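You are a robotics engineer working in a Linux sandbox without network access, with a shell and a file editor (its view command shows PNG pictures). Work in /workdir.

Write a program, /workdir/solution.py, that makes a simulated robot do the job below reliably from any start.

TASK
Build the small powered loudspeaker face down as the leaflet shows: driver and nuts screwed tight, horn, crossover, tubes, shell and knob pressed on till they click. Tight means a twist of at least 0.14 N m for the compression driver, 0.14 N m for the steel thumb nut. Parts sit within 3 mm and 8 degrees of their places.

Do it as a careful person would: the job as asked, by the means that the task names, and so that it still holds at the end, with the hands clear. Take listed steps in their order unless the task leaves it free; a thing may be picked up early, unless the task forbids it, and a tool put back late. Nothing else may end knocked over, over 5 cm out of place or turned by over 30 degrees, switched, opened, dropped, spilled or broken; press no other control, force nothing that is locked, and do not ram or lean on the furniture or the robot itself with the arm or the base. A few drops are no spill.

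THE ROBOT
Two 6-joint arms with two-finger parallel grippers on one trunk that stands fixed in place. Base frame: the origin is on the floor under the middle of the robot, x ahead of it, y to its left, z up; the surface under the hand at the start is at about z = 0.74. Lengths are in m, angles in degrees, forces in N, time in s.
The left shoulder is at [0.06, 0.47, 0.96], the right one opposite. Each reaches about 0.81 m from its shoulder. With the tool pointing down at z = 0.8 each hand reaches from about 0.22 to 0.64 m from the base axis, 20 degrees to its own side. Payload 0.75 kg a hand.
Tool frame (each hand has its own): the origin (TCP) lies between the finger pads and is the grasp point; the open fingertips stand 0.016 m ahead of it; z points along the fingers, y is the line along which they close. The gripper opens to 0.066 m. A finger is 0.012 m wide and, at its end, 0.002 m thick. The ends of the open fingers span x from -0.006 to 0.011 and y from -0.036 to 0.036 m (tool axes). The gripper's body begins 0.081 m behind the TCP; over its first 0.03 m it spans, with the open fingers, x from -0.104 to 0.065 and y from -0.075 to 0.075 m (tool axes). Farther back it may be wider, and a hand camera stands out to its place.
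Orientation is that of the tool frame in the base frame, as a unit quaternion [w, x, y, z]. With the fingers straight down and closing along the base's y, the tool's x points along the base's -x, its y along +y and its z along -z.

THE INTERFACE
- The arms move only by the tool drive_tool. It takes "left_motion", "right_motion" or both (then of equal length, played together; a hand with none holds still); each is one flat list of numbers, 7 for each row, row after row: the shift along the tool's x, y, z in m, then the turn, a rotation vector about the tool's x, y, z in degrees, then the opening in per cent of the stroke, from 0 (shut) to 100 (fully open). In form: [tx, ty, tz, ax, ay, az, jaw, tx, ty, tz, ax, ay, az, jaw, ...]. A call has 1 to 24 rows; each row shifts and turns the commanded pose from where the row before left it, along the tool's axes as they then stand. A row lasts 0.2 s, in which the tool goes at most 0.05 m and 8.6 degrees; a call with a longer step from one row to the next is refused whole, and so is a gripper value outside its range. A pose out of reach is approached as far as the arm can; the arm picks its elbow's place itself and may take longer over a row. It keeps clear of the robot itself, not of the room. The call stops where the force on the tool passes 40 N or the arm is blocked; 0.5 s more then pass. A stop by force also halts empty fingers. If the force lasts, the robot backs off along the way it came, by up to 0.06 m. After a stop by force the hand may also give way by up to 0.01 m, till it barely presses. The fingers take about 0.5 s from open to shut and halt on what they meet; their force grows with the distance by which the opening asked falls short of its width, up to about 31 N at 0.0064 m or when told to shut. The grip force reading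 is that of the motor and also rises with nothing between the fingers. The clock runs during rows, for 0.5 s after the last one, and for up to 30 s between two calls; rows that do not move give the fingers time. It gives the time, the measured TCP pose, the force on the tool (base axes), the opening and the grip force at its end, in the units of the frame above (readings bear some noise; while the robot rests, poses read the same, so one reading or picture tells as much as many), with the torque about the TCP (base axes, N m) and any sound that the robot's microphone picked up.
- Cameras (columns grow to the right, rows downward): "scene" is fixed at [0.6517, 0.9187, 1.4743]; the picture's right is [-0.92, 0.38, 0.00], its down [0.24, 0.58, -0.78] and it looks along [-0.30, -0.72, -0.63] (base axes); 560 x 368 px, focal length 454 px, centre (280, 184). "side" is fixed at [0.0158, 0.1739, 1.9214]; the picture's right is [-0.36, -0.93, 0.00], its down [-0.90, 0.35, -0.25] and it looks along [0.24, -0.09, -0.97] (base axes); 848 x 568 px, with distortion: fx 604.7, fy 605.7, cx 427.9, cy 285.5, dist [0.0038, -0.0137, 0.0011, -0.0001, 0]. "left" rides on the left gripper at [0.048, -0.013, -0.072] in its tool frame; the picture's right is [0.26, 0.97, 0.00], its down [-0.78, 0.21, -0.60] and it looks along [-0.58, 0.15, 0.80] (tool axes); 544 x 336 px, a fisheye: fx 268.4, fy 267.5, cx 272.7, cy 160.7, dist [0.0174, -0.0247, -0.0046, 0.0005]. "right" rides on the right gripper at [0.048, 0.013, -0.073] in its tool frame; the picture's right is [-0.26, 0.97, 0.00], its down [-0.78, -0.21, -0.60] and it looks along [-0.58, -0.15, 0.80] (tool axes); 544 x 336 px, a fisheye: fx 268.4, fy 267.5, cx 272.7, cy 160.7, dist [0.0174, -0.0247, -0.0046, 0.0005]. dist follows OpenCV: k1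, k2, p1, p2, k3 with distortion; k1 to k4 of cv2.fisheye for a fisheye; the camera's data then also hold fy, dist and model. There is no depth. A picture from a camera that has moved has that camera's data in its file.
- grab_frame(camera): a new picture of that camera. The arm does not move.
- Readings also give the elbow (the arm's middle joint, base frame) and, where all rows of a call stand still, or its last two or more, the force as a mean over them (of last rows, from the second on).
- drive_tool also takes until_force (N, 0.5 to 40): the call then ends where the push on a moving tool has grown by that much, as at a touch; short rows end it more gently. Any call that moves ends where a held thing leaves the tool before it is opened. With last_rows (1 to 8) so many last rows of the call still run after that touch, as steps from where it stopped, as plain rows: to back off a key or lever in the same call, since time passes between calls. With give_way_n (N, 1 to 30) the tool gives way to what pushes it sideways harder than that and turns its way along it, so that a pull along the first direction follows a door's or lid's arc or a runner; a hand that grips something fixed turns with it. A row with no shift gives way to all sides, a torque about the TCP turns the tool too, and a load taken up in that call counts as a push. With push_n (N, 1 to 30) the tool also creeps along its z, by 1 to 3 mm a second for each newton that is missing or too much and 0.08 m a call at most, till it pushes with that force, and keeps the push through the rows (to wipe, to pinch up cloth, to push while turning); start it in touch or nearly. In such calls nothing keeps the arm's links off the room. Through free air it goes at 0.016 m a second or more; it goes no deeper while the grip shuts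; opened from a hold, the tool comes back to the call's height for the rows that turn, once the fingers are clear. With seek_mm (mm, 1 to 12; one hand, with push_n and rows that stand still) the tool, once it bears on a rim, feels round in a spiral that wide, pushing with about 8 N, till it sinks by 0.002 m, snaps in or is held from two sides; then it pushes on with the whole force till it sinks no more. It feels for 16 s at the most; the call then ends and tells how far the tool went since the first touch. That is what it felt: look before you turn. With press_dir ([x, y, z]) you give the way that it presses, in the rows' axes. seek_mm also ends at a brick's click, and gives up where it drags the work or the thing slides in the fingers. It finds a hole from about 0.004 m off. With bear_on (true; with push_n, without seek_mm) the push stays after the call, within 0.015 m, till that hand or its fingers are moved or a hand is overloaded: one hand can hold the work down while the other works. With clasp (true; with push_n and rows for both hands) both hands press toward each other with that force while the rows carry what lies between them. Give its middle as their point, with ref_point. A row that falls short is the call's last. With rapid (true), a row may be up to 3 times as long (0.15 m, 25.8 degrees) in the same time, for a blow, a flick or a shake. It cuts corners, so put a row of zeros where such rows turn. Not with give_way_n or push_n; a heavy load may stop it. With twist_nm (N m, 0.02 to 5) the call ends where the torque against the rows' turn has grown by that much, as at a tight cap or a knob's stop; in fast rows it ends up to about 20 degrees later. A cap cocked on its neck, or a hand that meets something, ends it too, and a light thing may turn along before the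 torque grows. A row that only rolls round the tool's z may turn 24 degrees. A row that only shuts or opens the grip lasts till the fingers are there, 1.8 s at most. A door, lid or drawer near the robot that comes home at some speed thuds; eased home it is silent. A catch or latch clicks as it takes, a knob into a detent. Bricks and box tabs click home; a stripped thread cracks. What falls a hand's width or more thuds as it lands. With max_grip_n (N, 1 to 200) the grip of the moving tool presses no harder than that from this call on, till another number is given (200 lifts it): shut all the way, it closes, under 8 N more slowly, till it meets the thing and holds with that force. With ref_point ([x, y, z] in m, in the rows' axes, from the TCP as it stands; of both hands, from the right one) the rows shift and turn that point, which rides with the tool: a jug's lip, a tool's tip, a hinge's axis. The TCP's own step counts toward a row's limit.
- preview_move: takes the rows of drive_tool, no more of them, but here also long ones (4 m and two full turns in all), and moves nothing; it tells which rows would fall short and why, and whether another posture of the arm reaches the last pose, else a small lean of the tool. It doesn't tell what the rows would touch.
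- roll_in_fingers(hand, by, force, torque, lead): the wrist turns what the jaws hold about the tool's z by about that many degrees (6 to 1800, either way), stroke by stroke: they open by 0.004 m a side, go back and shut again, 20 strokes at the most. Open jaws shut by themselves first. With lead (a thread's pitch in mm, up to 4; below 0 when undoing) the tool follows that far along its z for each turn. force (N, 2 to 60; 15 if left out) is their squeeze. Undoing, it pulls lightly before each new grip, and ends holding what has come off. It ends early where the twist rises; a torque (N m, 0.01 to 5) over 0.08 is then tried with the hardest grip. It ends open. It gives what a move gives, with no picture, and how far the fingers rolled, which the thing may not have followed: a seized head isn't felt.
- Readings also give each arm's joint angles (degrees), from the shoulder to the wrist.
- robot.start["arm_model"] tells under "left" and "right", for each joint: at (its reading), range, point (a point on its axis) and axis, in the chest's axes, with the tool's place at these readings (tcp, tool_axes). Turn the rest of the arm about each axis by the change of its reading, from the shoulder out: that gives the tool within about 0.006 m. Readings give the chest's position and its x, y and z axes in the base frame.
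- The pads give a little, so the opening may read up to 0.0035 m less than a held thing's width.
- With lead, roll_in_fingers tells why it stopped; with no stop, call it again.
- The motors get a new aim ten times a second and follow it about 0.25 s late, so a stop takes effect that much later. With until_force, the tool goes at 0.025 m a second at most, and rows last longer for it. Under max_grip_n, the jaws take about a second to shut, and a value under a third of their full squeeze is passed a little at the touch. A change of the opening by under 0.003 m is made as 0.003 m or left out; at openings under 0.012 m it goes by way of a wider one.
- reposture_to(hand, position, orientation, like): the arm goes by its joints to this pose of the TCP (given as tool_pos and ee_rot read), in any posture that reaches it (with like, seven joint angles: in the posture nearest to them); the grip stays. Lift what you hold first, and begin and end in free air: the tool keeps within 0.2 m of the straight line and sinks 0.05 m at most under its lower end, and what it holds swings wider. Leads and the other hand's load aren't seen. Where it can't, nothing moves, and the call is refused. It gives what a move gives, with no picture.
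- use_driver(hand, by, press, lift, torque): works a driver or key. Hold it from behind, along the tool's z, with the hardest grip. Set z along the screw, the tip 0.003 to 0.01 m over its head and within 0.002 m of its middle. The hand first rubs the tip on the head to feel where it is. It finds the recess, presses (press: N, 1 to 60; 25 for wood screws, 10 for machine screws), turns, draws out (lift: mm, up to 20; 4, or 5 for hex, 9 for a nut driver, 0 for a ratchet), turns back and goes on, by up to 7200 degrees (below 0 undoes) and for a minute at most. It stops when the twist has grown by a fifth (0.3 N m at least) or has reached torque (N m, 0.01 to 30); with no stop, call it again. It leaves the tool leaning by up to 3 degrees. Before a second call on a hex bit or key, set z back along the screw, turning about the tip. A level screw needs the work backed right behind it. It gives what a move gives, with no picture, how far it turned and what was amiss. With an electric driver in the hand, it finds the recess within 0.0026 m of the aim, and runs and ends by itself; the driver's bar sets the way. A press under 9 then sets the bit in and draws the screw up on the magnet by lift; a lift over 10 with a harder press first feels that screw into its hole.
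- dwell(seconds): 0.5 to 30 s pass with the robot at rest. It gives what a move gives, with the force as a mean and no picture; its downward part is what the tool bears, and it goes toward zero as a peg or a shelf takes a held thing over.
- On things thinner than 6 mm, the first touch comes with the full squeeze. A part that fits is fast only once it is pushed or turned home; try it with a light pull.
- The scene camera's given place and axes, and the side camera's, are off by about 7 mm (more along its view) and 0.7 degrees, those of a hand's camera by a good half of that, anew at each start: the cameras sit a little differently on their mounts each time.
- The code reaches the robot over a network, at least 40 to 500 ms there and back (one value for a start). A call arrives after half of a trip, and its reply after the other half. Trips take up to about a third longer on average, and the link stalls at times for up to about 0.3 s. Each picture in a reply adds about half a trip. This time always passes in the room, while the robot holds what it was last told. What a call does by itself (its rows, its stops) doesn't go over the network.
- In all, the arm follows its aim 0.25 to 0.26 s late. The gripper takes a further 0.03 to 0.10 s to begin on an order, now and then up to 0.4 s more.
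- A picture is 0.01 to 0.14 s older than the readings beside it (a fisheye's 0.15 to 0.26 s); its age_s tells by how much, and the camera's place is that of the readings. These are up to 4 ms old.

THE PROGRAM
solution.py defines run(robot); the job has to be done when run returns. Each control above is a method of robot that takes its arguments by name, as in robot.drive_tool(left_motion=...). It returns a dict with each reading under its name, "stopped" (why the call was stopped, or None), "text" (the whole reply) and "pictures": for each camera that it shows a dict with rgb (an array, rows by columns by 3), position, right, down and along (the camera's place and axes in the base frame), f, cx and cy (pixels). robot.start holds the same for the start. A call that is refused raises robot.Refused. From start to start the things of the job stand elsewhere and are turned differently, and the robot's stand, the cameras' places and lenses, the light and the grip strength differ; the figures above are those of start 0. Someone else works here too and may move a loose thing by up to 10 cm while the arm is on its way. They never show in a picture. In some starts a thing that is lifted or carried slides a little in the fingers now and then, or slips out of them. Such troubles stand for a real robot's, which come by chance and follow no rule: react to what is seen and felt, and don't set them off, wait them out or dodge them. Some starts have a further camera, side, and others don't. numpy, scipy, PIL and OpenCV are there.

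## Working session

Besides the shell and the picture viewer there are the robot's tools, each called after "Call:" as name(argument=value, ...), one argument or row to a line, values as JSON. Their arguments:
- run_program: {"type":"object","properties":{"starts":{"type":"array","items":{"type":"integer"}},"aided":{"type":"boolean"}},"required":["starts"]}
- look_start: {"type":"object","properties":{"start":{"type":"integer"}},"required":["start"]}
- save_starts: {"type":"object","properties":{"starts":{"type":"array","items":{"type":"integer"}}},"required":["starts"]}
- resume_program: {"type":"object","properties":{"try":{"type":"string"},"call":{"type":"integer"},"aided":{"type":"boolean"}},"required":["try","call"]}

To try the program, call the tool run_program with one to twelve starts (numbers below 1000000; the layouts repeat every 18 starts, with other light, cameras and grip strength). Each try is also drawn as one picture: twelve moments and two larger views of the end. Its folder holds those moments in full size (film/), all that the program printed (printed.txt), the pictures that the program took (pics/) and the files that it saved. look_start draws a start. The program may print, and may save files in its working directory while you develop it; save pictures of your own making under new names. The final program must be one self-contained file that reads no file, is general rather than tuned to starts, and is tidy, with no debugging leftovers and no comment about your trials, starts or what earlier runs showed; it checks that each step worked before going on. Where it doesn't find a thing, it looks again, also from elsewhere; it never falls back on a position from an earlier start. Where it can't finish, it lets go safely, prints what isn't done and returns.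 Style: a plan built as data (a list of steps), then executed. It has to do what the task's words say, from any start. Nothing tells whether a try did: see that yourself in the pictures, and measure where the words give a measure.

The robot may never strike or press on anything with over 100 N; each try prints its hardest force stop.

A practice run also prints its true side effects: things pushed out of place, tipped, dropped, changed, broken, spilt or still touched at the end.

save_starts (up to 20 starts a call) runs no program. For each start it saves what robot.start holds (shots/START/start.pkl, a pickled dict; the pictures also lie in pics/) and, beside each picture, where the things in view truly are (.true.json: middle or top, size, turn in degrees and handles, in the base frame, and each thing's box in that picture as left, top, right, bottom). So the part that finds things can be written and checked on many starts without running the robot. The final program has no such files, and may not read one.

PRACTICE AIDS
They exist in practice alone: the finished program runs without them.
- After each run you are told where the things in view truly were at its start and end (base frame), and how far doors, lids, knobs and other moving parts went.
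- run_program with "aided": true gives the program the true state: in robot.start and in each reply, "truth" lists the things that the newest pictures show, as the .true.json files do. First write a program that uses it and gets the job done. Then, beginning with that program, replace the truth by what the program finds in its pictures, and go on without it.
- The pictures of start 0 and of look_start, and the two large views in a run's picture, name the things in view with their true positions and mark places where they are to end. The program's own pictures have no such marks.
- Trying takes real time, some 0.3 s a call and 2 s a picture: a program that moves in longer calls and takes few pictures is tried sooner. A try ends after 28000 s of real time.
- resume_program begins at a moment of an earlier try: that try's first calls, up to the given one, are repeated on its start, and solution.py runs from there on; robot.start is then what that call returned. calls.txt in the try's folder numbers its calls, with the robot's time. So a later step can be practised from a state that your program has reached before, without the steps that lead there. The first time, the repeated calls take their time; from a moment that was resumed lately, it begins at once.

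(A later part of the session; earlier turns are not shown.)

```bash
cd /workdir; cat src/j_planner.py
```

```text
# ---------------------------------------------------------------- planning

ROUND = 24
STEEPEST = 51
STOPOVER = 4.0
TURNING_SPARE = 8 * MM
ELBOW_ROOM, ROLLS_ON = 0.13, 0.12
ON_THE_WAY = np.linspace(0, 1, 13)
FINGERTIPS = np.array([3.5, 0, 16]) * MM
HAND_CORNERS = np.array([(-104, 0, -81), (60, 0, -63), (75, 0, -83), (-1.6, 0, 11), (8.5, 0, 11)]) * MM


@dataclass(frozen=True)
class Handling:
    """How a part is held, in kg, mm and degrees: at which points, how far down the fingers, and from where.

    It looks the same after so many turns. With a length its ends look the same, too; keyed, they differ in use.
    A round one that lies on its side is tipped by so many degrees.
    """
    mass: float
    width: float
    points: tuple
    depth: float
    turns: int
    azimuths: tuple = (0,)
    tilt: int = 48
    slant: float = 0.0
    length: float = 0.0
    keyed: bool = False
    tipped: float = 90.0

    def opening(self, spare=18 * MM):
        return min(self.width * MM + spare, STROKE)

    @property
    def lift(self):
        """How high the part is carried over what is under it."""
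        return 0.021 + 0.022 * self.mass

    @cached_property
    def ends(self):
        return [np.eye(4)] + [pose((0, 0, self.length * MM), about("y", 180))] * (self.length > 0)

    @cached_property
    def grips(self):
        """Tool poses in the part's frame, apart from its symmetries; some are for when it has fallen on its head."""
        tilts = [(tilt, 0) for tilt in range(-self.tilt, self.tilt + 1, 8)]
        tilts += [(tilt, 7) for tilt in (-156, -132, 132, 156, 180) if self.tilt > 120]
        return np.array([end @ pose((point - lower * UP) * MM, about("z", azimuth) @ about("x", self.slant))
                         @ pose(rotation=about("y", tilt) @ DOWN) @ pose((-2.5 * MM, 0, -self.depth * MM))
                         for end in self.ends[:1 + self.keyed] for point in self.points for azimuth in self.azimuths
                         for tilt, lower in tilts])

    @cached_property
    def symmetries(self):
        return np.array([end @ flat_pose(0, 0, 0, 360 * i / self.turns)
                         for end in self.ends[:2 - self.keyed] for i in range(self.turns)])


HANDLING = {
    "woofer": Handling(0.55, 54, ((0, 0, 45),), 6, 4, tuple(range(0, 90, 15))),
    "nut": Handling(0.03, 21, ((0, 0, 17),), 9, ROUND, tilt=128, tipped=77),
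    "crossover": Handling(0.05, 25, ((0, 0, 14),), 9, 2, (45, 60, 75, 90, 105, 120, 135)),
    "horn": Handling(0.06, 30, ((0, 0, 30),), 9, 2, tuple(range(0, 180, 15))),
    "driver": Handling(0.2, 52, ((0, 0, 17),), 8, ROUND, tilt=128),
    "tube": Handling(0.01, 26, ((0, 0, 40),), 9, ROUND, tilt=104, length=55),
    "shell": Handling(0.4, 45, ((5, 72, 84), (5, -72, 84)), 4, 1, (0, 180)),
    "amplifier": Handling(0.25, 44, ((-18, 0, 26),), 9, 1, (90, 270)),
    "knob": Handling(0.01, 22, ((0, 0, 12),), 10, ROUND, tilt=128),
    "baffle": Handling(0.0, 5, tuple((x, y, 24) for x in (-20, 10) for y in (-86.7, 86.7)), 13.5, 1, (0, 180)),
}
# Holds that only serve to slide a part out of an awkward place.
MAKESHIFT = {
    "tube": Handling(0.0, 54, ((0, 0, 27.5),), 13, ROUND, (0,), 0, 90, 55),
    "nut": Handling(0.0, 22, ((0, 0, 11),), 13, ROUND, (0,), 0, 90),
    "knob": Handling(0.0, 17, ((0, 0, 8.5),), 13, ROUND, (0,), 0, 90),
    "crossover": Handling(0.0, 25, ((0, 0, 18),), 14, 2, (0, 15, 30, 150, 165)),
    "amplifier": Handling(0.0, 49, ((-18, 0, 26),), 9, 1, (68, 79, 101, 112, 248, 259, 281, 292)),
    "shell": Handling(0.0, 12, ((171.5, 0, 62),), 9, 1, (90, 270)),
}


@dataclass
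class Leg:
    """One carry: twin is a symmetry of the thing, in whose frame the tool takes it at grip and brings it to goal."""
    arm: Arm
    thing: Thing
    handling: Handling
    twin: np.ndarray
    grip: np.ndarray
    goal: np.ndarray
    cost: float
    last: bool = True


def makeshifts(thing):
    return [MAKESHIFT[thing.kind]] if thing.kind in MAKESHIFT else []


def cheapest(legs):
    return min(legs, key=lambda leg: leg.cost, default=None)


def stands(place):
    return abs(place[2, 2]) > 0.7


def level(place):
    """A round thing's pose, turned about its axis so that y is level if it lies."""
    return place if stands(place) else place @ flat_pose(0, 0, 0, np.degrees(np.arctan2(place[2, 1], place[2, 0])))


def resting(shape, tilt):
    """The pose of a shape that is tipped by so many degrees and set on the origin."""
    corners = shape.corners @ about("y", tilt).T
    return pose((-(corners[:, 0].min() + corners[:, 0].max()) / 2, 0, -corners[:, 2].min()), about("y", tilt))


def settled(thing, place):
    """How a thing comes to rest when it is let go of at a place on the table."""
    if stands(place) or thing.handling.turns != ROUND:
        return place
    middle, yaw = apply(place, thing.shape.corners[:, 2].max() / 2 * UP), np.degrees(np.arctan2(*place[1::-1, 2]))
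    return flat_pose(*middle[:2], TABLE, yaw) @ resting(thing.shape, thing.handling.tipped)


def upright_grip(thing, yaw):
    point = apply(thing.pose(), np.array(thing.handling.points[0]) * MM)
    return backed(pose(point, about("z", yaw) @ DOWN), (thing.handling.depth - 2) * MM)


def outline_of(thing):
    """Points round the thing as it is seen from above when it rests, in its own frame."""
    if thing.handling.turns == ROUND or not stands(thing.pose()):
        return thing.shape.corners
    hull = np.pad(cv2.convexHull(thing.shape.corners[:, :2].astype(np.float32))[:, 0], ((0, 0), (0, 1)))
    return np.vstack([along_line(a, b, 0.015)[:, :3] for a, b in zip(hull, np.roll(hull, 1, 0))] + [hull])


def slid(place, shifts):
    """A pose after each of some shifts in x, y and degrees about its own upright."""
    places = np.tile(place, (len(shifts), 1, 1))
    places[:, :3, :3] = Rotation.from_euler("z", shifts[:, 2:], degrees=True).as_matrix() @ place[:3, :3]
    places[:, :2, 3] += shifts[:, :2]
    return places


def gap_to(thing, places, points):
    """Least level distance of some points from an oblong thing at each of the places."""
    local = (points[:, :2] - places[:, None, :2, 3]) @ places[:, :2, :2]
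    return np.linalg.norm(np.maximum(np.abs(local) - thing.shape.corners[:, :2].max(0), 0), axis=-1).min(1)


def grid_of(*ranges):
    return np.array(list(itertools.product(*ranges)), float)


def stopovers(first, lay, pick, last, price, may_stay):
    """The cheapest chain of places that leads from the first grips to the last, with its cost.

    For each place and grip, lay and pick are the costs of setting the thing down there and of taking it again.
    """
    onward = last
    for _ in range(4):
        later = (pick + onward).min(1) + price
        onward = np.minimum(last, (lay + later[:, None]).min(0))
    total = (first + lay).min(1) + np.minimum(later, price + 60 if may_stay else np.inf)
    stops = [np.argmin(total)]
    for _ in range(3):
        grip = np.argmin(pick[stops[-1]] + onward)
        if onward[grip] < last[grip]:
            stops.append(np.argmin(lay[:, grip] + later))
    return total.min(), stops


class Planner:
    """Chooses arms, grips and places on the table."""

    def __init__(self, arms, room):
        self.arms, self.room, self.chance = arms, room, np.random.default_rng(0)

    @staticmethod
    def strain(arm, tools, rise=0.0, load=0.0):
        """Cost of working at tool poses, with room to go up from them; with a rise, of joining parts there."""
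        upward, cost = tools[..., 2, :3], np.full(tools.shape[:-2], np.inf)
        able = (upward[..., 2] < -np.cos(np.radians(STEEPEST))) & (np.abs(upward[..., 1]) < 0.25)
        able &= (upward @ HAND_CORNERS.T).min(-1) + tools[..., 2, 3] > TABLE + 6 * MM
        tools, upward = tools[able], upward[able]
        cost[able] = np.max([arm.kinematics.strain(lifted(tools, up), load) for up in (0, rise + 0.015)], 0)
        cost[able] += 25 * np.abs(upward[:, 1]) + 4 * (rise > 0) * upward[:, 0] ** 2
        return cost

    def holds(self, arm, handling, places, rise=0.0):
        """Least cost of each grip on a part at each of the places, whatever is around."""
        twins = np.array_split(places[:, None, None] @ handling.symmetries[:, None], len(places) // 100 + 1)
        return np.vstack([self.strain(arm, some @ handling.grips, rise, handling.mass).min(1) for some in twins])

    def choices(self, arm, handling, place, relief, wanted=True, rise=0.0):
        """For each wanted grip, the least cost of it on a part at a place, and the symmetric place that gives it."""
        places = place @ handling.symmetries
        tools = places[:, None] @ handling.grips
        cost = np.where(wanted, self.strain(arm, tools, rise, handling.mass), np.inf)
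        able, cloud = np.isfinite(cost), hand_cloud(arm, handling.opening())
        cost[able] += np.max([relief.crowding(backed(tools[able], back), cloud) for back in (0, 0.02, 0.05)], 0)
        cost[able] += 0.16 * np.abs(arm.kinematics.solve(tools[able])[:, 5]) + self.chance.uniform(0, 0.12, able.sum())
        return cost.min(0), places[cost.argmin(0)]

    def takes(self, thing, handling, relief):
        """For each arm the cost of each grip on the thing where it is, and the symmetry that goes with it."""
        own, result = Relief([(t.shape, t.pose()) for t in self.room.things if thing in (t, t.root())]), {}
        here = level(thing.pose()) if handling.turns == ROUND else thing.pose()
        for arm in self.arms:
            cost, places = self.choices(arm, handling, here, relief)
            cloud = hand_cloud(arm, handling.opening())
            cost[own.clearance(places @ handling.grips, cloud, 2 * MM) < 0.4 * MM] = np.inf
            result[arm] = cost, inverse(thing.pose()) @ places
        return result

    def can_take(self, thing, ghosts=()):
        takes = self.takes(thing, thing.handling, self.room.relief(thing, ghosts))
        return any(cost.min() < 8 for cost, _ in takes.values())

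    def walls_in(self, ghosts, thing):
        return self.can_take(thing) and not self.can_take(thing, ghosts)

    def legs(self, thing, handling, takes, goal, relief, rise=0.0):
        """The best carry to a goal for each arm that has one."""
        for arm, (cost, twins) in takes.items():
            more, places = self.choices(arm, handling, goal, relief, np.isfinite(cost), rise)
            i = np.argmin(cost + more)
            if np.isfinite(more[i]):
                yield Leg(arm, thing, handling, twins[i], handling.grips[i], places[i], cost[i] + more[i])

    def spots(self, thing, relief):
        """Some poses in which the thing may rest on the table, with a cost for being cramped or far."""
        handling, free, upward = thing.handling, self.room.free(relief), thing.pose()[2, 2]
        grid = grid_of(np.arange(0.22, 0.7, 0.015), np.arange(-0.63, 0.64, 0.015))
        grid = grid[free[cells_of(grid)] > 0.03]
        rests = [flat_pose(0, 0, 0, yaw) for yaw in np.arange(0, 360 / handling.turns, 15)]
        if handling.turns == ROUND and (upward < 0.7 or handling.length):
            lying = resting(thing.shape, 90 if upward < -0.7 else handling.tipped)
            rests = 4 * rests + [flat_pose(0, 0, 0, yaw) @ lying for yaw in range(0, 360, 20)]
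            rests += 4 * [resting(thing.shape, 180)] if upward < -0.7 else []
        pairs = self.chance.permutation(len(grid) * len(rests))[:12000]
        places, outline = np.array(rests)[pairs % len(rests)], outline_of(thing)
        places[:, :3, 3] += np.c_[grid[pairs // len(rests)], np.full(len(pairs), TABLE)]
        room = free[cells_of(apply_all(places, np.vstack([outline, outline / 2])))].min(1)
        places, room = places[room > 0.015][:900], room[room > 0.015][:900]
        far = np.linalg.norm(places[:, :2, 3] - thing.pose()[:2, 3], axis=1)
        brink = np.exp(-self.room.inland[cells_of(places[:, :2, 3])] / ROLLS_ON) * (handling.turns == ROUND)
        return places, (np.maximum(0.04 - room, 0) / 0.015) ** 2 + 4 * far + 4 * brink

    def route(self, thing, goal, rise, ghosts=()):
        """The first carry on the best way to a goal, which may lead over places on the table.

        With ghosts the thing is only put aside for now, where it can be taken when these bodies have come.
        """
        handling, relief, aside = thing.handling, self.room.relief(thing), bool(ghosts)
        takes = self.takes(thing, handling, relief)
        direct = None if aside else cheapest(self.legs(thing, handling, takes, goal, relief, rise))
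        limit = direct.cost - 1 if direct else np.inf
        if limit < 6 + 4 * (handling.length > 0):
            return direct
        then = self.room.relief(thing, ghosts) if aside else relief
        places, price = self.spots(thing, then)
        if not len(places):
            return direct

        def among(things, place, up=0.0):
            return np.hstack([self.choices(arm, handling, place, things, rise=up)[0] for arm in self.arms])

        def in_the_open(some, up=0.0):
            return np.hstack([self.holds(arm, handling, some, up) for arm in self.arms])

        first = np.hstack([takes[arm][0] for arm in self.arms])
        last = in_the_open(goal[None], rise)[0] if aside else among(relief, goal, rise)
        lay, unchecked = in_the_open(places), np.ones(len(places), bool)
        pick = lay.copy()
        for doubt in (*np.arange(0.5, 12, 0.1), np.inf):
            cost, stops = stopovers(first, lay, pick, last, price + STOPOVER + np.where(unchecked, doubt, 0), aside)
            if cost >= limit:
                break
            if not unchecked[stops].any():
                return replace(cheapest(self.legs(thing, handling, takes, places[stops[0]], relief)), last=False)
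            for i in [i for i in stops if unchecked[i]]:
                lay[i], unchecked[i] = among(relief, places[i]), False
                pick[i] = among(then, places[i]) if aside else lay[i]
        return direct

    def harm(self, points):
        """How bad it would be for a round part to fall from each of some points, and roll."""
        return 0.004 + (points[..., 2] - TABLE - 0.015) * np.exp(-self.room.inland[cells_of(points)] / ROLLS_ON)

    def detours(self, arm, ends, relief, cloud):
        """Some poses to pass, by which a round part may keep lower and further from the edge on its way."""
        corner, pitch, counts = np.array([0.2, -0.66]), 0.02, np.array([26, 67])
        grid, shoulder = corner + pitch * grid_of(*map(range, counts)), arm.kinematics.shoulder
        for like in ends:
            bearings = [np.degrees(np.arctan2(*(point - shoulder[:2]).T[::-1])) for point in (grid, like[:2, 3])]
            tools = slid(like, np.c_[grid - like[:2, 3], bearings[0] - bearings[1]])
            tools[:, 2, 3] += 0.02 - relief.clearance(tools, cloud, 20 * MM)
            points = tools[:, None, :3, 3]
            cost = 0.0
            for end in np.broadcast_to([end[None, None, :3, 3] for end in ends], (2, *points.shape)):
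                line = end + ON_THE_WAY[:, None] * (points - end)
                cells = np.clip(np.rint((line[..., :2] - corner) / pitch).astype(int), 0, counts - 1)
                line[..., 2] = np.maximum(line[..., 2], tools[cells @ (counts[1], 1), 2, 3]).max(1, keepdims=True)
                line = np.hstack([end, line, points])
                lengths = np.linalg.norm(np.diff(line, axis=1), axis=-1)
                cost += (lengths * self.harm((line[:, 1:] + line[:, :-1]) / 2)).sum(1)
            cost *= 30 + np.maximum(*(arm.kinematics.strain(lifted(tools, up), arm.load) for up in (0, 0.06)))
            for _ in range(3):
                best = np.argmin(cost)
                if np.isfinite(cost[best]):
                    yield tools[best]
                cost[np.linalg.norm(grid - grid[best], axis=1) < 0.07] = np.inf

    def slide(self, thing):
        """A short way over the table, by a makeshift hold, to where the thing can be taken properly."""
        relief, outline = self.room.relief(thing), outline_of(thing)
        handlings = [replace(thing.handling, mass=0, depth=13), *makeshifts(thing)]
        takes, free = [self.takes(thing, handling, relief) for handling in handlings], self.room.free(relief)
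        shifts = grid_of(*[np.arange(-0.09, 0.091, 0.015)] * 2, (-40, -20, 0, 20, 40))
        room = [free[cells_of(apply_all(slid(thing.pose(), share * shifts), outline))].min(1) for share in ON_THE_WAY]
        places = slid(thing.pose(), shifts)
        cost = np.min([self.holds(arm, thing.handling, places).min(1) for arm in self.arms], 0)
        cost += 15 * np.hypot(*shifts[:, :2].T) + np.maximum(0.05 - room[-1], 0) / 0.01
        cost[(np.min(room, 0) < np.minimum(room[0], 0.012)) | (np.hypot(*shifts[:, :2].T) < 0.02)] = np.inf
        for i in np.argsort(cost)[:min(80, np.isfinite(cost).sum())]:
            if min(self.choices(arm, thing.handling, level(places[i]), relief)[0].min() for arm in self.arms) < 8:
                legs = [self.slide_to(thing, *way, places[i], relief) for way in zip(handlings, takes)]
                if any(legs):
                    return cheapest(filter(None, legs))
        return None

    def slide_to(self, thing, handling, takes, goal, relief):
        """The best way to slide a thing to a goal without turning it over."""
        legs = []
        for arm, (cost, twins) in takes.items():
            tools, able = goal @ twins @ handling.grips, np.isfinite(cost)
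            cost = cost + self.strain(arm, tools)
            cost[able] += relief.crowding(tools[able], hand_cloud(arm, handling.opening()))
            i = np.argmin(cost)
            if np.isfinite(cost[i]):
                legs.append(Leg(arm, thing, handling, twins[i], handling.grips[i], goal @ twins[i], cost[i]))
        return cheapest(legs)

    def tow(self, baffle, goal):
        """The best way to slide the baffle to a goal, by its rim or by a stout part on it."""
        legs, relief = [], self.room.relief(baffle)
        for thing in [t for t in self.room.things if t is baffle or t.root() is baffle and t.handling.mass > 0.2]:
            for rank, handling in enumerate((replace(thing.handling, mass=0), *makeshifts(thing))):
                local = inverse(baffle.pose()) @ thing.pose()
                leg = self.slide_to(thing, handling, self.takes(thing, handling, self.room.relief(thing)), goal @ local,
                                    relief)
                if leg:
                    legs.append(Leg(leg.arm, baffle, handling, np.eye(4), local @ leg.twin @ leg.grip, goal,
                                    leg.cost + 4 * rank))
        return cheapest(legs)

    def set_down(self, arm):
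        """The best place on the table for what the arm holds; if it cannot rest properly, just as it hangs."""
        thing, relief = arm.held, self.room.relief(arm.held)
        spots, price = self.spots(thing, relief)
        hanging = pose(rotation=DOWN) @ thing.local()
        height = TABLE + max(-apply(hanging, thing.shape.corners)[:, 2].min(), 0.02)
        for places in (spots[:, None] @ thing.handling.symmetries,
                       np.array([[flat_pose(*spot[:2, 3], height, yaw_of(spot)) @ hanging] for spot in spots])):
            cost = (self.strain(arm, places @ inverse(thing.local()), 0, arm.load) + price[:, None]).ravel()
            best = np.argsort(cost)[:200]
            places = places.reshape(-1, 4, 4)[best]
            cloud = hand_cloud(arm, thing.handling.opening())
            cost = cost[best] + relief.crowding(places @ inverse(thing.local()), cloud)
            if np.isfinite(cost).any():
                return places[np.argmin(cost)]
        raise Trouble(f"there is no place to set the {thing.kind} down")

    def share_out(self, steps, baffle, ghosts=()):
        """For each step the loose thing that suits it, if there is one, and the cost of bringing it in one carry.

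        A thing that is loose on top of others comes first.
        """
        result = {}
        for kind in dict.fromkeys(step.kind for step in steps):
            loose = [thing for thing in self.room.things if thing.kind == kind and not thing.parent]
            wanted = [step for step in steps if step.kind == kind][:len(loose)]
            cost = np.zeros((len(wanted), len(loose)))
            for j, thing in enumerate(loose):
                takes = self.takes(thing, thing.handling, self.room.relief(thing, ghosts))
                for i, step in enumerate(wanted):
                    site = (baffle @ step.nominal())[None]
                    cost[i, j] = min(20, *((takes[arm][0] + self.holds(arm, thing.handling, site, step.rise * MM)).min()
                                           for arm in self.arms))
            on_top = [apply(thing.pose(), thing.shape.corners)[:, 2].min() > TABLE + 0.012 for thing in loose]
            pairs = zip(*linear_sum_assignment(cost - 25 * np.outer(np.arange(len(wanted)) == 0, on_top)))
            result.update({wanted[i]: (loose[j], cost[i, j]) for i, j in pairs})
        return result

    def upright(self, points):
        """Least cost of a tool that points straight down at each point, with room above it."""
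        tools = np.tile(pose(rotation=DOWN), (len(points), 1, 1))
        tools[:, :3, 3] = points + 0.02 * UP
        stretch = np.min([arm.kinematics.stretch(tools) for arm in self.arms], 0)
        return np.where(stretch < REACH - 4 * MM, (np.maximum(stretch - 0.565, 0) / 0.015) ** 2, np.inf)

    def effort(self, places, steps, cramped):
        """How awkward the steps are with the baffle at each of some places.

        Heavy things, and one that is cramped, are to come in one carry.
        """
        cost = np.zeros(len(places))
        for step in sorted(steps, key=lambda step: not step.thread):
            able, handling = np.flatnonzero(np.isfinite(cost)), HANDLING[step.kind]
            sites = places[able] @ step.nominal()
            if step.thread:
                cost[able] += 0.6 * self.upright(sites[:, :3, 3] + 0.025 * UP)
            for thing in [t for t in self.room.things if t.kind == step.kind]:
                if handling.mass > 0.1 and not step.thread or thing is cramped and step is steps[0]:
                    arm = min(self.arms, key=lambda a: norm(a.kinematics.shoulder - thing.pose()[:3, 3]))
                    cost[able] += 0.6 * self.holds(arm, handling, sites, step.rise * MM).min(1)
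        return cost

    def station(self, baffle, steps, stuck, cramped=None):
        """The best place for the baffle from which the steps can be done, and the things in its way.

        It stays off the things that are stuck, and well off one that is cramped.
        """
        here, outline = baffle.pose(), outline_of(baffle)
        shifts = grid_of(np.arange(-0.264, 0.1, 0.012), np.arange(-0.195, 0.2, 0.015), np.arange(-40, 41, 10))
        places = slid(here, shifts)
        core = self.room.inland[cells_of(apply_all(places, outline * (0.85, 0.72, 0)))].min(1)
        beside = self.room.ground[cells_of(apply_all(places, outline * (1.2, 1.25, 0)))].max(1)
        able = (core > 0) & (beside < TABLE + MM)
        cost = 8 * np.hypot(*shifts[:, :2].T) + np.abs(shifts[:, 2]) / 30 + np.maximum(0.035 - core, 0) / 0.012
        cost[able] += self.effort(places[able], steps, cramped)
        able &= np.isfinite(cost)
        shifts, places, cost, blocked = shifts[able], places[able], cost[able], {}
        for thing in [t for t in self.room.things if t.root() is not baffle and able.any()]:
            points = apply(thing.pose(), outline_of(thing))
            gaps = [gap_to(baffle, slid(here, share * shifts), points) for share in ON_THE_WAY]
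            blocked[thing] = np.min(gaps[1:], 0) < np.minimum(0.014, gaps[0] - 3 * MM)
            size = thing.shape.size
            cost += (thing is cramped) * np.maximum(ELBOW_ROOM - gaps[-1], 0) / 0.005
            cost += np.where(blocked[thing], np.inf if thing in stuck else 0.5 + 20 * size,
                             np.maximum(0.3 * size - 0.05 - gaps[-1], 0) / 0.015)
        if np.isfinite(cost).any():
            best = np.argmin(cost)
            return places[best], [thing for thing in blocked if blocked[thing][best]]
        if len(steps) == 1:
            raise Trouble("there is no place for the baffle within reach")
        return self.station(baffle, steps[:-1], stuck, cramped)

    def viewpoint(self, arm, point, distance, unlike=()):
        """A tool pose from which the camera sees a point from about this distance, and not along the given lines."""
        seat = arm.camera_seat()
        sight = seat[:3, :3] @ unit((0, -0.27, 1))
        turns = [about("z", azimuth) @ about("y", tilt) @ DOWN
                 for azimuth in range(0, 360, 15) for tilt in range(-40, 41, 10)]
        tools = np.array([pose(point - r @ (seat[:3, 3] + distance * sight), r) for r in turns])
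        lines = tools[:, :3, :3] @ sight
        cost = arm.kinematics.strain(tools) + 8 * (lines[:, 2] + 1) + 3 * (tools[:, 0, 0] + 1)
        cost += np.degrees(np.abs(arm.kinematics.solve(tools) - arm.q)).max(1) / 60
        for line in unlike:
            cost += 6 * np.exp(-np.square(np.linalg.norm(lines - line, axis=1) / 0.4))
        able = np.flatnonzero(np.isfinite(cost))
        cost[able[self.room.relief().clearance(tools[able], hand_cloud(arm, STROKE), 20 * MM) < 0.02]] = np.inf
        return tools[np.argmin(cost)], cost.min()

    def stroke(self, thing):
        """The arm that can roll furthest round an upright thing, the yaw at which it begins, and how far it gets."""
        relief, best = self.room.relief(but=thing), (None, 0.0, 0.0)
        yaws = np.arange(0, 360, 10.0)
        tools = np.array([upright_grip(thing, yaw) for yaw in yaws])
        for arm in self.arms:
            order = np.argsort(arm.kinematics.solve(tools)[:, 5])
            free = np.isfinite(arm.kinematics.strain(lifted(tools, 0.012)))
            free &= np.isfinite(relief.crowding(tools, hand_cloud(arm, thing.handling.opening(TURNING_SPARE))))
            for is_free, run in itertools.groupby(order, key=lambda i: free[i]):
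                run = list(run)
                span = 10.0 * (len(run) - 1) - arm.kinematics.stretch(tools[0])
                if is_free and span > best[2]:
                    best = arm, yaws[run[0]], span
        return best

    def poke(self, arm, point, rim):
        """The best pose of the shut fingers with their tips on a circle round a point, and its cost."""
        tools = np.array([pose(point, about("z", azimuth)) @ pose((side * rim, 0, 0), about("y", tilt) @ DOWN)
                          @ pose(-FINGERTIPS)
                          for azimuth, tilt, side in grid_of(range(0, 360, 15), range(-24, 25, 8), SIDES)])
        cost = self.strain(arm, tools, 0.01)
        cost += self.room.relief().crowding(lifted(tools, 0.022), hand_cloud(arm, 0.0))
        return tools[np.argmin(cost)], cost.min()
```

```bash
cd /workdir; for r in 021 022 024 025 026 030 031 032; do for d in runs/${r}_*; do grep -h "slipped" $d/printed.txt 2>/dev/null | sed "s|^|$(basename $d) |"; done; done | cut -c1-120; ls runs | tail -12
```

```text
021_start24 rear shell: the shell slipped out of the fingers
022_start30 woofer: the horn slipped out of the fingers
022_start30 second woofer nut: the nut slipped out of the fingers
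022_start34 first plate nut: the nut slipped out of the fingers
024_start106 woofer: the nut slipped out of the fingers
024_start106 horn: the horn slipped out of the fingers
024_start106 rear shell: the shell slipped out of the fingers
024_start107 woofer: the nut slipped out of the fingers
024_start107 first plate nut: the nut slipped out of the fingers
024_start108 horn: the horn slipped out of the fingers
024_start108 compression driver: the driver slipped out of the fingers
024_start110 woofer: the tube slipped out of the fingers
024_start110 second woofer nut: the nut slipped out of the fingers
024_start110 horn: the horn slipped out of the fingers
025_start112 woofer: the woofer slipped out of the fingers
025_start113 woofer: the nut slipped out of the fingers
025_start113 horn: the horn slipped out of the fingers
025_start115 first woofer nut: the nut slipped out of the fingers
025_start115 compression driver: the driver slipped out of the fingers
025_start116 amplifier plate: the amplifier slipped out of the fingers
025_start117 first port tube: the tube slipped out of the fingers
025_start117 rear shell: the shell slipped out of the fingers
026_start121 first port tube: the tube slipped out of the fingers
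026_start121 second plate nut: the nut slipped out of the fingers
030_start129 amplifier plate: the amplifier slipped out of the fingers
030_start129 first plate nut: the nut slipped out of the fingers
030_start129 first plate nut: the nut slipped out of the fingers
030_start130 woofer: the woofer slipped out of the fingers
030_start130 woofer: the woofer slipped out of the fingers
030_start130 horn: the horn slipped out of the fingers
030_start132 second woofer nut: the nut slipped out of the fingers
030_start132 first port tube: the tube slipped out of the fingers
030_start133 woofer: the nut slipped out of the fingers
030_start133 woofer: the nut slipped out of the fingers
031_start143 first plate nut: the nut slipped out of the fingers
032_start149 rear shell: the shell slipped out of the fingers
032_start152 second port tube: the tube slipped out of the fingers
032_start152 rear shell: the nut slipped out of the fingers
032_start153 first woofer nut: the nut slipped out of the fingers
032_start153 first port tube: the tube slipped out of the fingers
032_start153 second port tube: the tube slipped out of the fingers
032_start152
032_start153
033_start154
033_start155
033_start156
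033_start157
033_start158
033_start159
033_start160
033_start161
033_start162
033_start163
```

```bash
cd /workdir; for s in 155 159 157 156; do echo == $s; grep -nE "TROUBLE|INJECTED|found |struck|on site|CHECKPOINT|FINISHED|CRASH" runs/033_start$s/log.txt | cut -c1-170 | tail -n +14 | head -48; done
```

```text
== 155
94:found knob (274.2,-84.3,740.0) yaw 0.0 tilt 0.0
132:CHECKPOINT 65 woofer
168:CHECKPOINT 93 woofer
204:CHECKPOINT 121 first woofer nut
338:CHECKPOINT 233 second woofer nut
464:CHECKPOINT 338 crossover
518:CHECKPOINT 377 horn
560:CHECKPOINT 407 compression driver
666:CHECKPOINT 495 first port tube
727:CHECKPOINT 541 second port tube
824:TROUBLE second port tube the tube does not click
908:CHECKPOINT 673 rear shell
977:INJECTED DROP on site shell 0.0
980:TROUBLE rear shell the shell slipped out of the fingers (injected)
995:struck off baffle 0.37
1059:TROUBLE rear shell the baffle is not to be seen
1071:struck off nut 0.06
1072:struck off knob 0.03
1107:found nut (280.7,223.9,740.0) yaw -0.0 tilt 0.0
1147:TROUBLE rear shell the baffle is not to be seen
1188:found shell (414.5,-36.9,740.0) yaw -78.8 tilt 0.0
1197:found baffle (390.5,-41.8,740.0) yaw -76.6 tilt 0.0
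1264:TROUBLE rear shell the arm was stopped: stopped in row 5 (right hand): the arm was blocked; the commanded pose is now the measured one
1270:TROUBLE rear shell there is no place to set the shell down
1273:TROUBLE rear shell the arm was stopped: stopped in row 5 (right hand): the arm was blocked; the commanded pose is now the measured one
1280:TROUBLE rear shell the arm was stopped: stopped in row 4 (right hand): the arm was blocked; the commanded pose is now the measured one
1286:TROUBLE rear shell there is no place to set the shell down
1287:CRASH Traceback (most recent call last):
== 159
91:found knob (228.0,-120.0,740.0) yaw -0.0 tilt 0.0
118:struck off tube 0.11
146:found tube (444.3,-418.5,753.3) yaw 163.1 tilt 90.0
158:CHECKPOINT 66 woofer
207:TROUBLE woofer the nut slipped out of the fingers
220:struck off baffle 0.1
223:found baffle (513.1,74.0,740.0) yaw -89.7 tilt 0.0
227:found nut (277.3,-20.1,740.0) yaw 0.0 tilt 0.0
310:CHECKPOINT 183 woofer
349:CHECKPOINT 213 first woofer nut
464:CHECKPOINT 308 second woofer nut
582:CHECKPOINT 406 crossover
625:CHECKPOINT 437 horn
663:CHECKPOINT 464 compression driver
767:CHECKPOINT 550 first port tube
842:INJECTED DROP on site tube 0.02
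845:TROUBLE first port tube the tube slipped out of the fingers (injected)
856:  on site? tube [105. 105.  84.]
857:found tube (432.9,-141.1,764.7) yaw -91.8 tilt 0.1
943:TROUBLE first port tube the tube does not click
1022:CHECKPOINT 740 second port tube
1083:CHECKPOINT 787 rear shell
1159:INJECTED DROP on site shell 0.012
1162:TROUBLE rear shell the shell slipped out of the fingers (injected)
1174:struck off knob 0.03
1179:struck off baffle 0.37
1218:found knob (415.2,-270.7,740.0) yaw -0.0 tilt 0.0
1252:TROUBLE rear shell the baffle is not to be seen
1263:struck off knob 0.08
1328:found knob (415.8,-270.9,740.0) yaw -0.0 tilt 0.0
1334:TROUBLE rear shell the baffle is not to be seen
1345:struck off knob 0.02
1418:found knob (415.7,-270.7,740.0) yaw 0.0 tilt 0.0
1424:TROUBLE rear shell the baffle is not to be seen
1435:struck off knob 0.01
1508:found knob (415.7,-270.6,740.0) yaw -0.0 tilt 0.0
1514:TROUBLE rear shell the baffle is not to be seen
1525:struck off knob 0.08
1528:found shell (353.4,-48.0,740.0) yaw -92.8 tilt 0.0
1533:found baffle (340.4,-33.3,740.0) yaw -93.0 tilt 0.0
1573:found knob (415.1,-270.7,740.0) yaw -0.0 tilt 0.0
1648:CHECKPOINT 1211 amplifier plate
1684:CHECKPOINT 1239 first plate nut
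1808:CHECKPOINT 1343 second plate nut
1929:CHECKPOINT 1443 volume knob
1976:CHECKPOINT 1477 end
1979:FINISHED 2835.7 3051.1
== 157
95:found knob (285.3,-163.2,740.0) yaw -0.0 tilt 0.0
133:CHECKPOINT 66 woofer
188:CHECKPOINT 111 woofer
237:CHECKPOINT 148 first woofer nut
357:CHECKPOINT 248 second woofer nut
488:CHECKPOINT 358 crossover
552:CHECKPOINT 406 horn
566:INJECTED DROP horn (371.0,-504.8,799.3) yaw -132.5 tilt 0.4
569:TROUBLE horn the horn slipped out of the fingers
582:found horn (361.7,-530.2,740.0) yaw 46.5 tilt 0.0
641:CHECKPOINT 474 compression driver
736:CHECKPOINT 552 first port tube
795:CHECKPOINT 597 second port tube
845:INJECTED DROP on site tube 0.02
848:TROUBLE second port tube the tube slipped out of the fingers (injected)
858:  on site? tube [139. 130. 121.]
859:found tube (349.3,-208.3,762.0) yaw -91.8 tilt 0.1
929:CHECKPOINT 697 rear shell
1022:CHECKPOINT 766 amplifier plate
1086:CHECKPOINT 816 first plate nut
1101:INJECTED DROP nut (359.8,129.6,762.6) yaw 84.5 tilt 0.5
1104:TROUBLE first plate nut the nut slipped out of the fingers
1119:found nut (345.2,128.8,740.0) yaw -0.0 tilt 0.0
1265:CHECKPOINT 962 second plate nut
1287:INJECTED DROP on site nut 0.005
1290:TROUBLE second plate nut the nut slipped out of the fingers (injected)
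1300:  on site? nut [15. 17. 14.]
1301:found nut (412.6,-189.0,865.5) yaw -91.1 tilt 0.1
1342:TROUBLE second plate nut the arm was stopped: stopped in row 4 (right hand): the arm was blocked; the commanded pose is now the measured one
1350:TROUBLE second plate nut the nut slipped out of the fingers
1360:struck off knob 0.12
1365:found knob (357.7,-356.2,740.0) yaw -0.0 tilt 0.0
1428:found nut (377.6,-164.6,877.0) yaw 0.0 tilt 180.0
1459:TROUBLE second plate nut the fingers did not close on the nut
1492:TROUBLE second plate nut the fingers did not close on the nut
1528:TROUBLE second plate nut the fingers did not close on the nut
1561:TROUBLE second plate nut the fingers did not close on the nut
1595:TROUBLE second plate nut the fingers did not close on the nut
1596:CRASH Traceback (most recent call last):
== 156
96:found knob (342.7,226.3,740.0) yaw -0.0 tilt 0.0
134:CHECKPOINT 66 woofer
170:INJECTED DROP nut (489.2,207.2,789.3) yaw 25.4 tilt 1.1
173:TROUBLE woofer the nut slipped out of the fingers
188:found nut (478.3,166.9,760.0) yaw 0.0 tilt 0.0
282:CHECKPOINT 181 woofer
309:INJECTED DROP on site woofer 0.0
312:TROUBLE woofer the woofer slipped out of the fingers (injected)
324:struck off nut 0.05
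360:found nut (292.6,193.0,767.5) yaw 13.9 tilt 77.0
407:TROUBLE woofer a woofer is missing
497:TROUBLE woofer a woofer is missing
577:TROUBLE woofer a woofer is missing
670:TROUBLE woofer the nut is not where it was
755:TROUBLE woofer a woofer is missing
769:struck off nut 0.41
777:found nut (357.0,203.5,782.1) yaw 0.0 tilt 180.0
787:struck off nut 0.28
819:found nut (358.3,203.8,782.1) yaw 0.0 tilt 180.0
832:struck off nut 0.41
864:found nut (351.1,202.7,767.5) yaw 0.4 tilt 77.0
881:TROUBLE woofer a woofer is missing
965:TROUBLE woofer a woofer is missing
966:CRASH Traceback (most recent call last):
```

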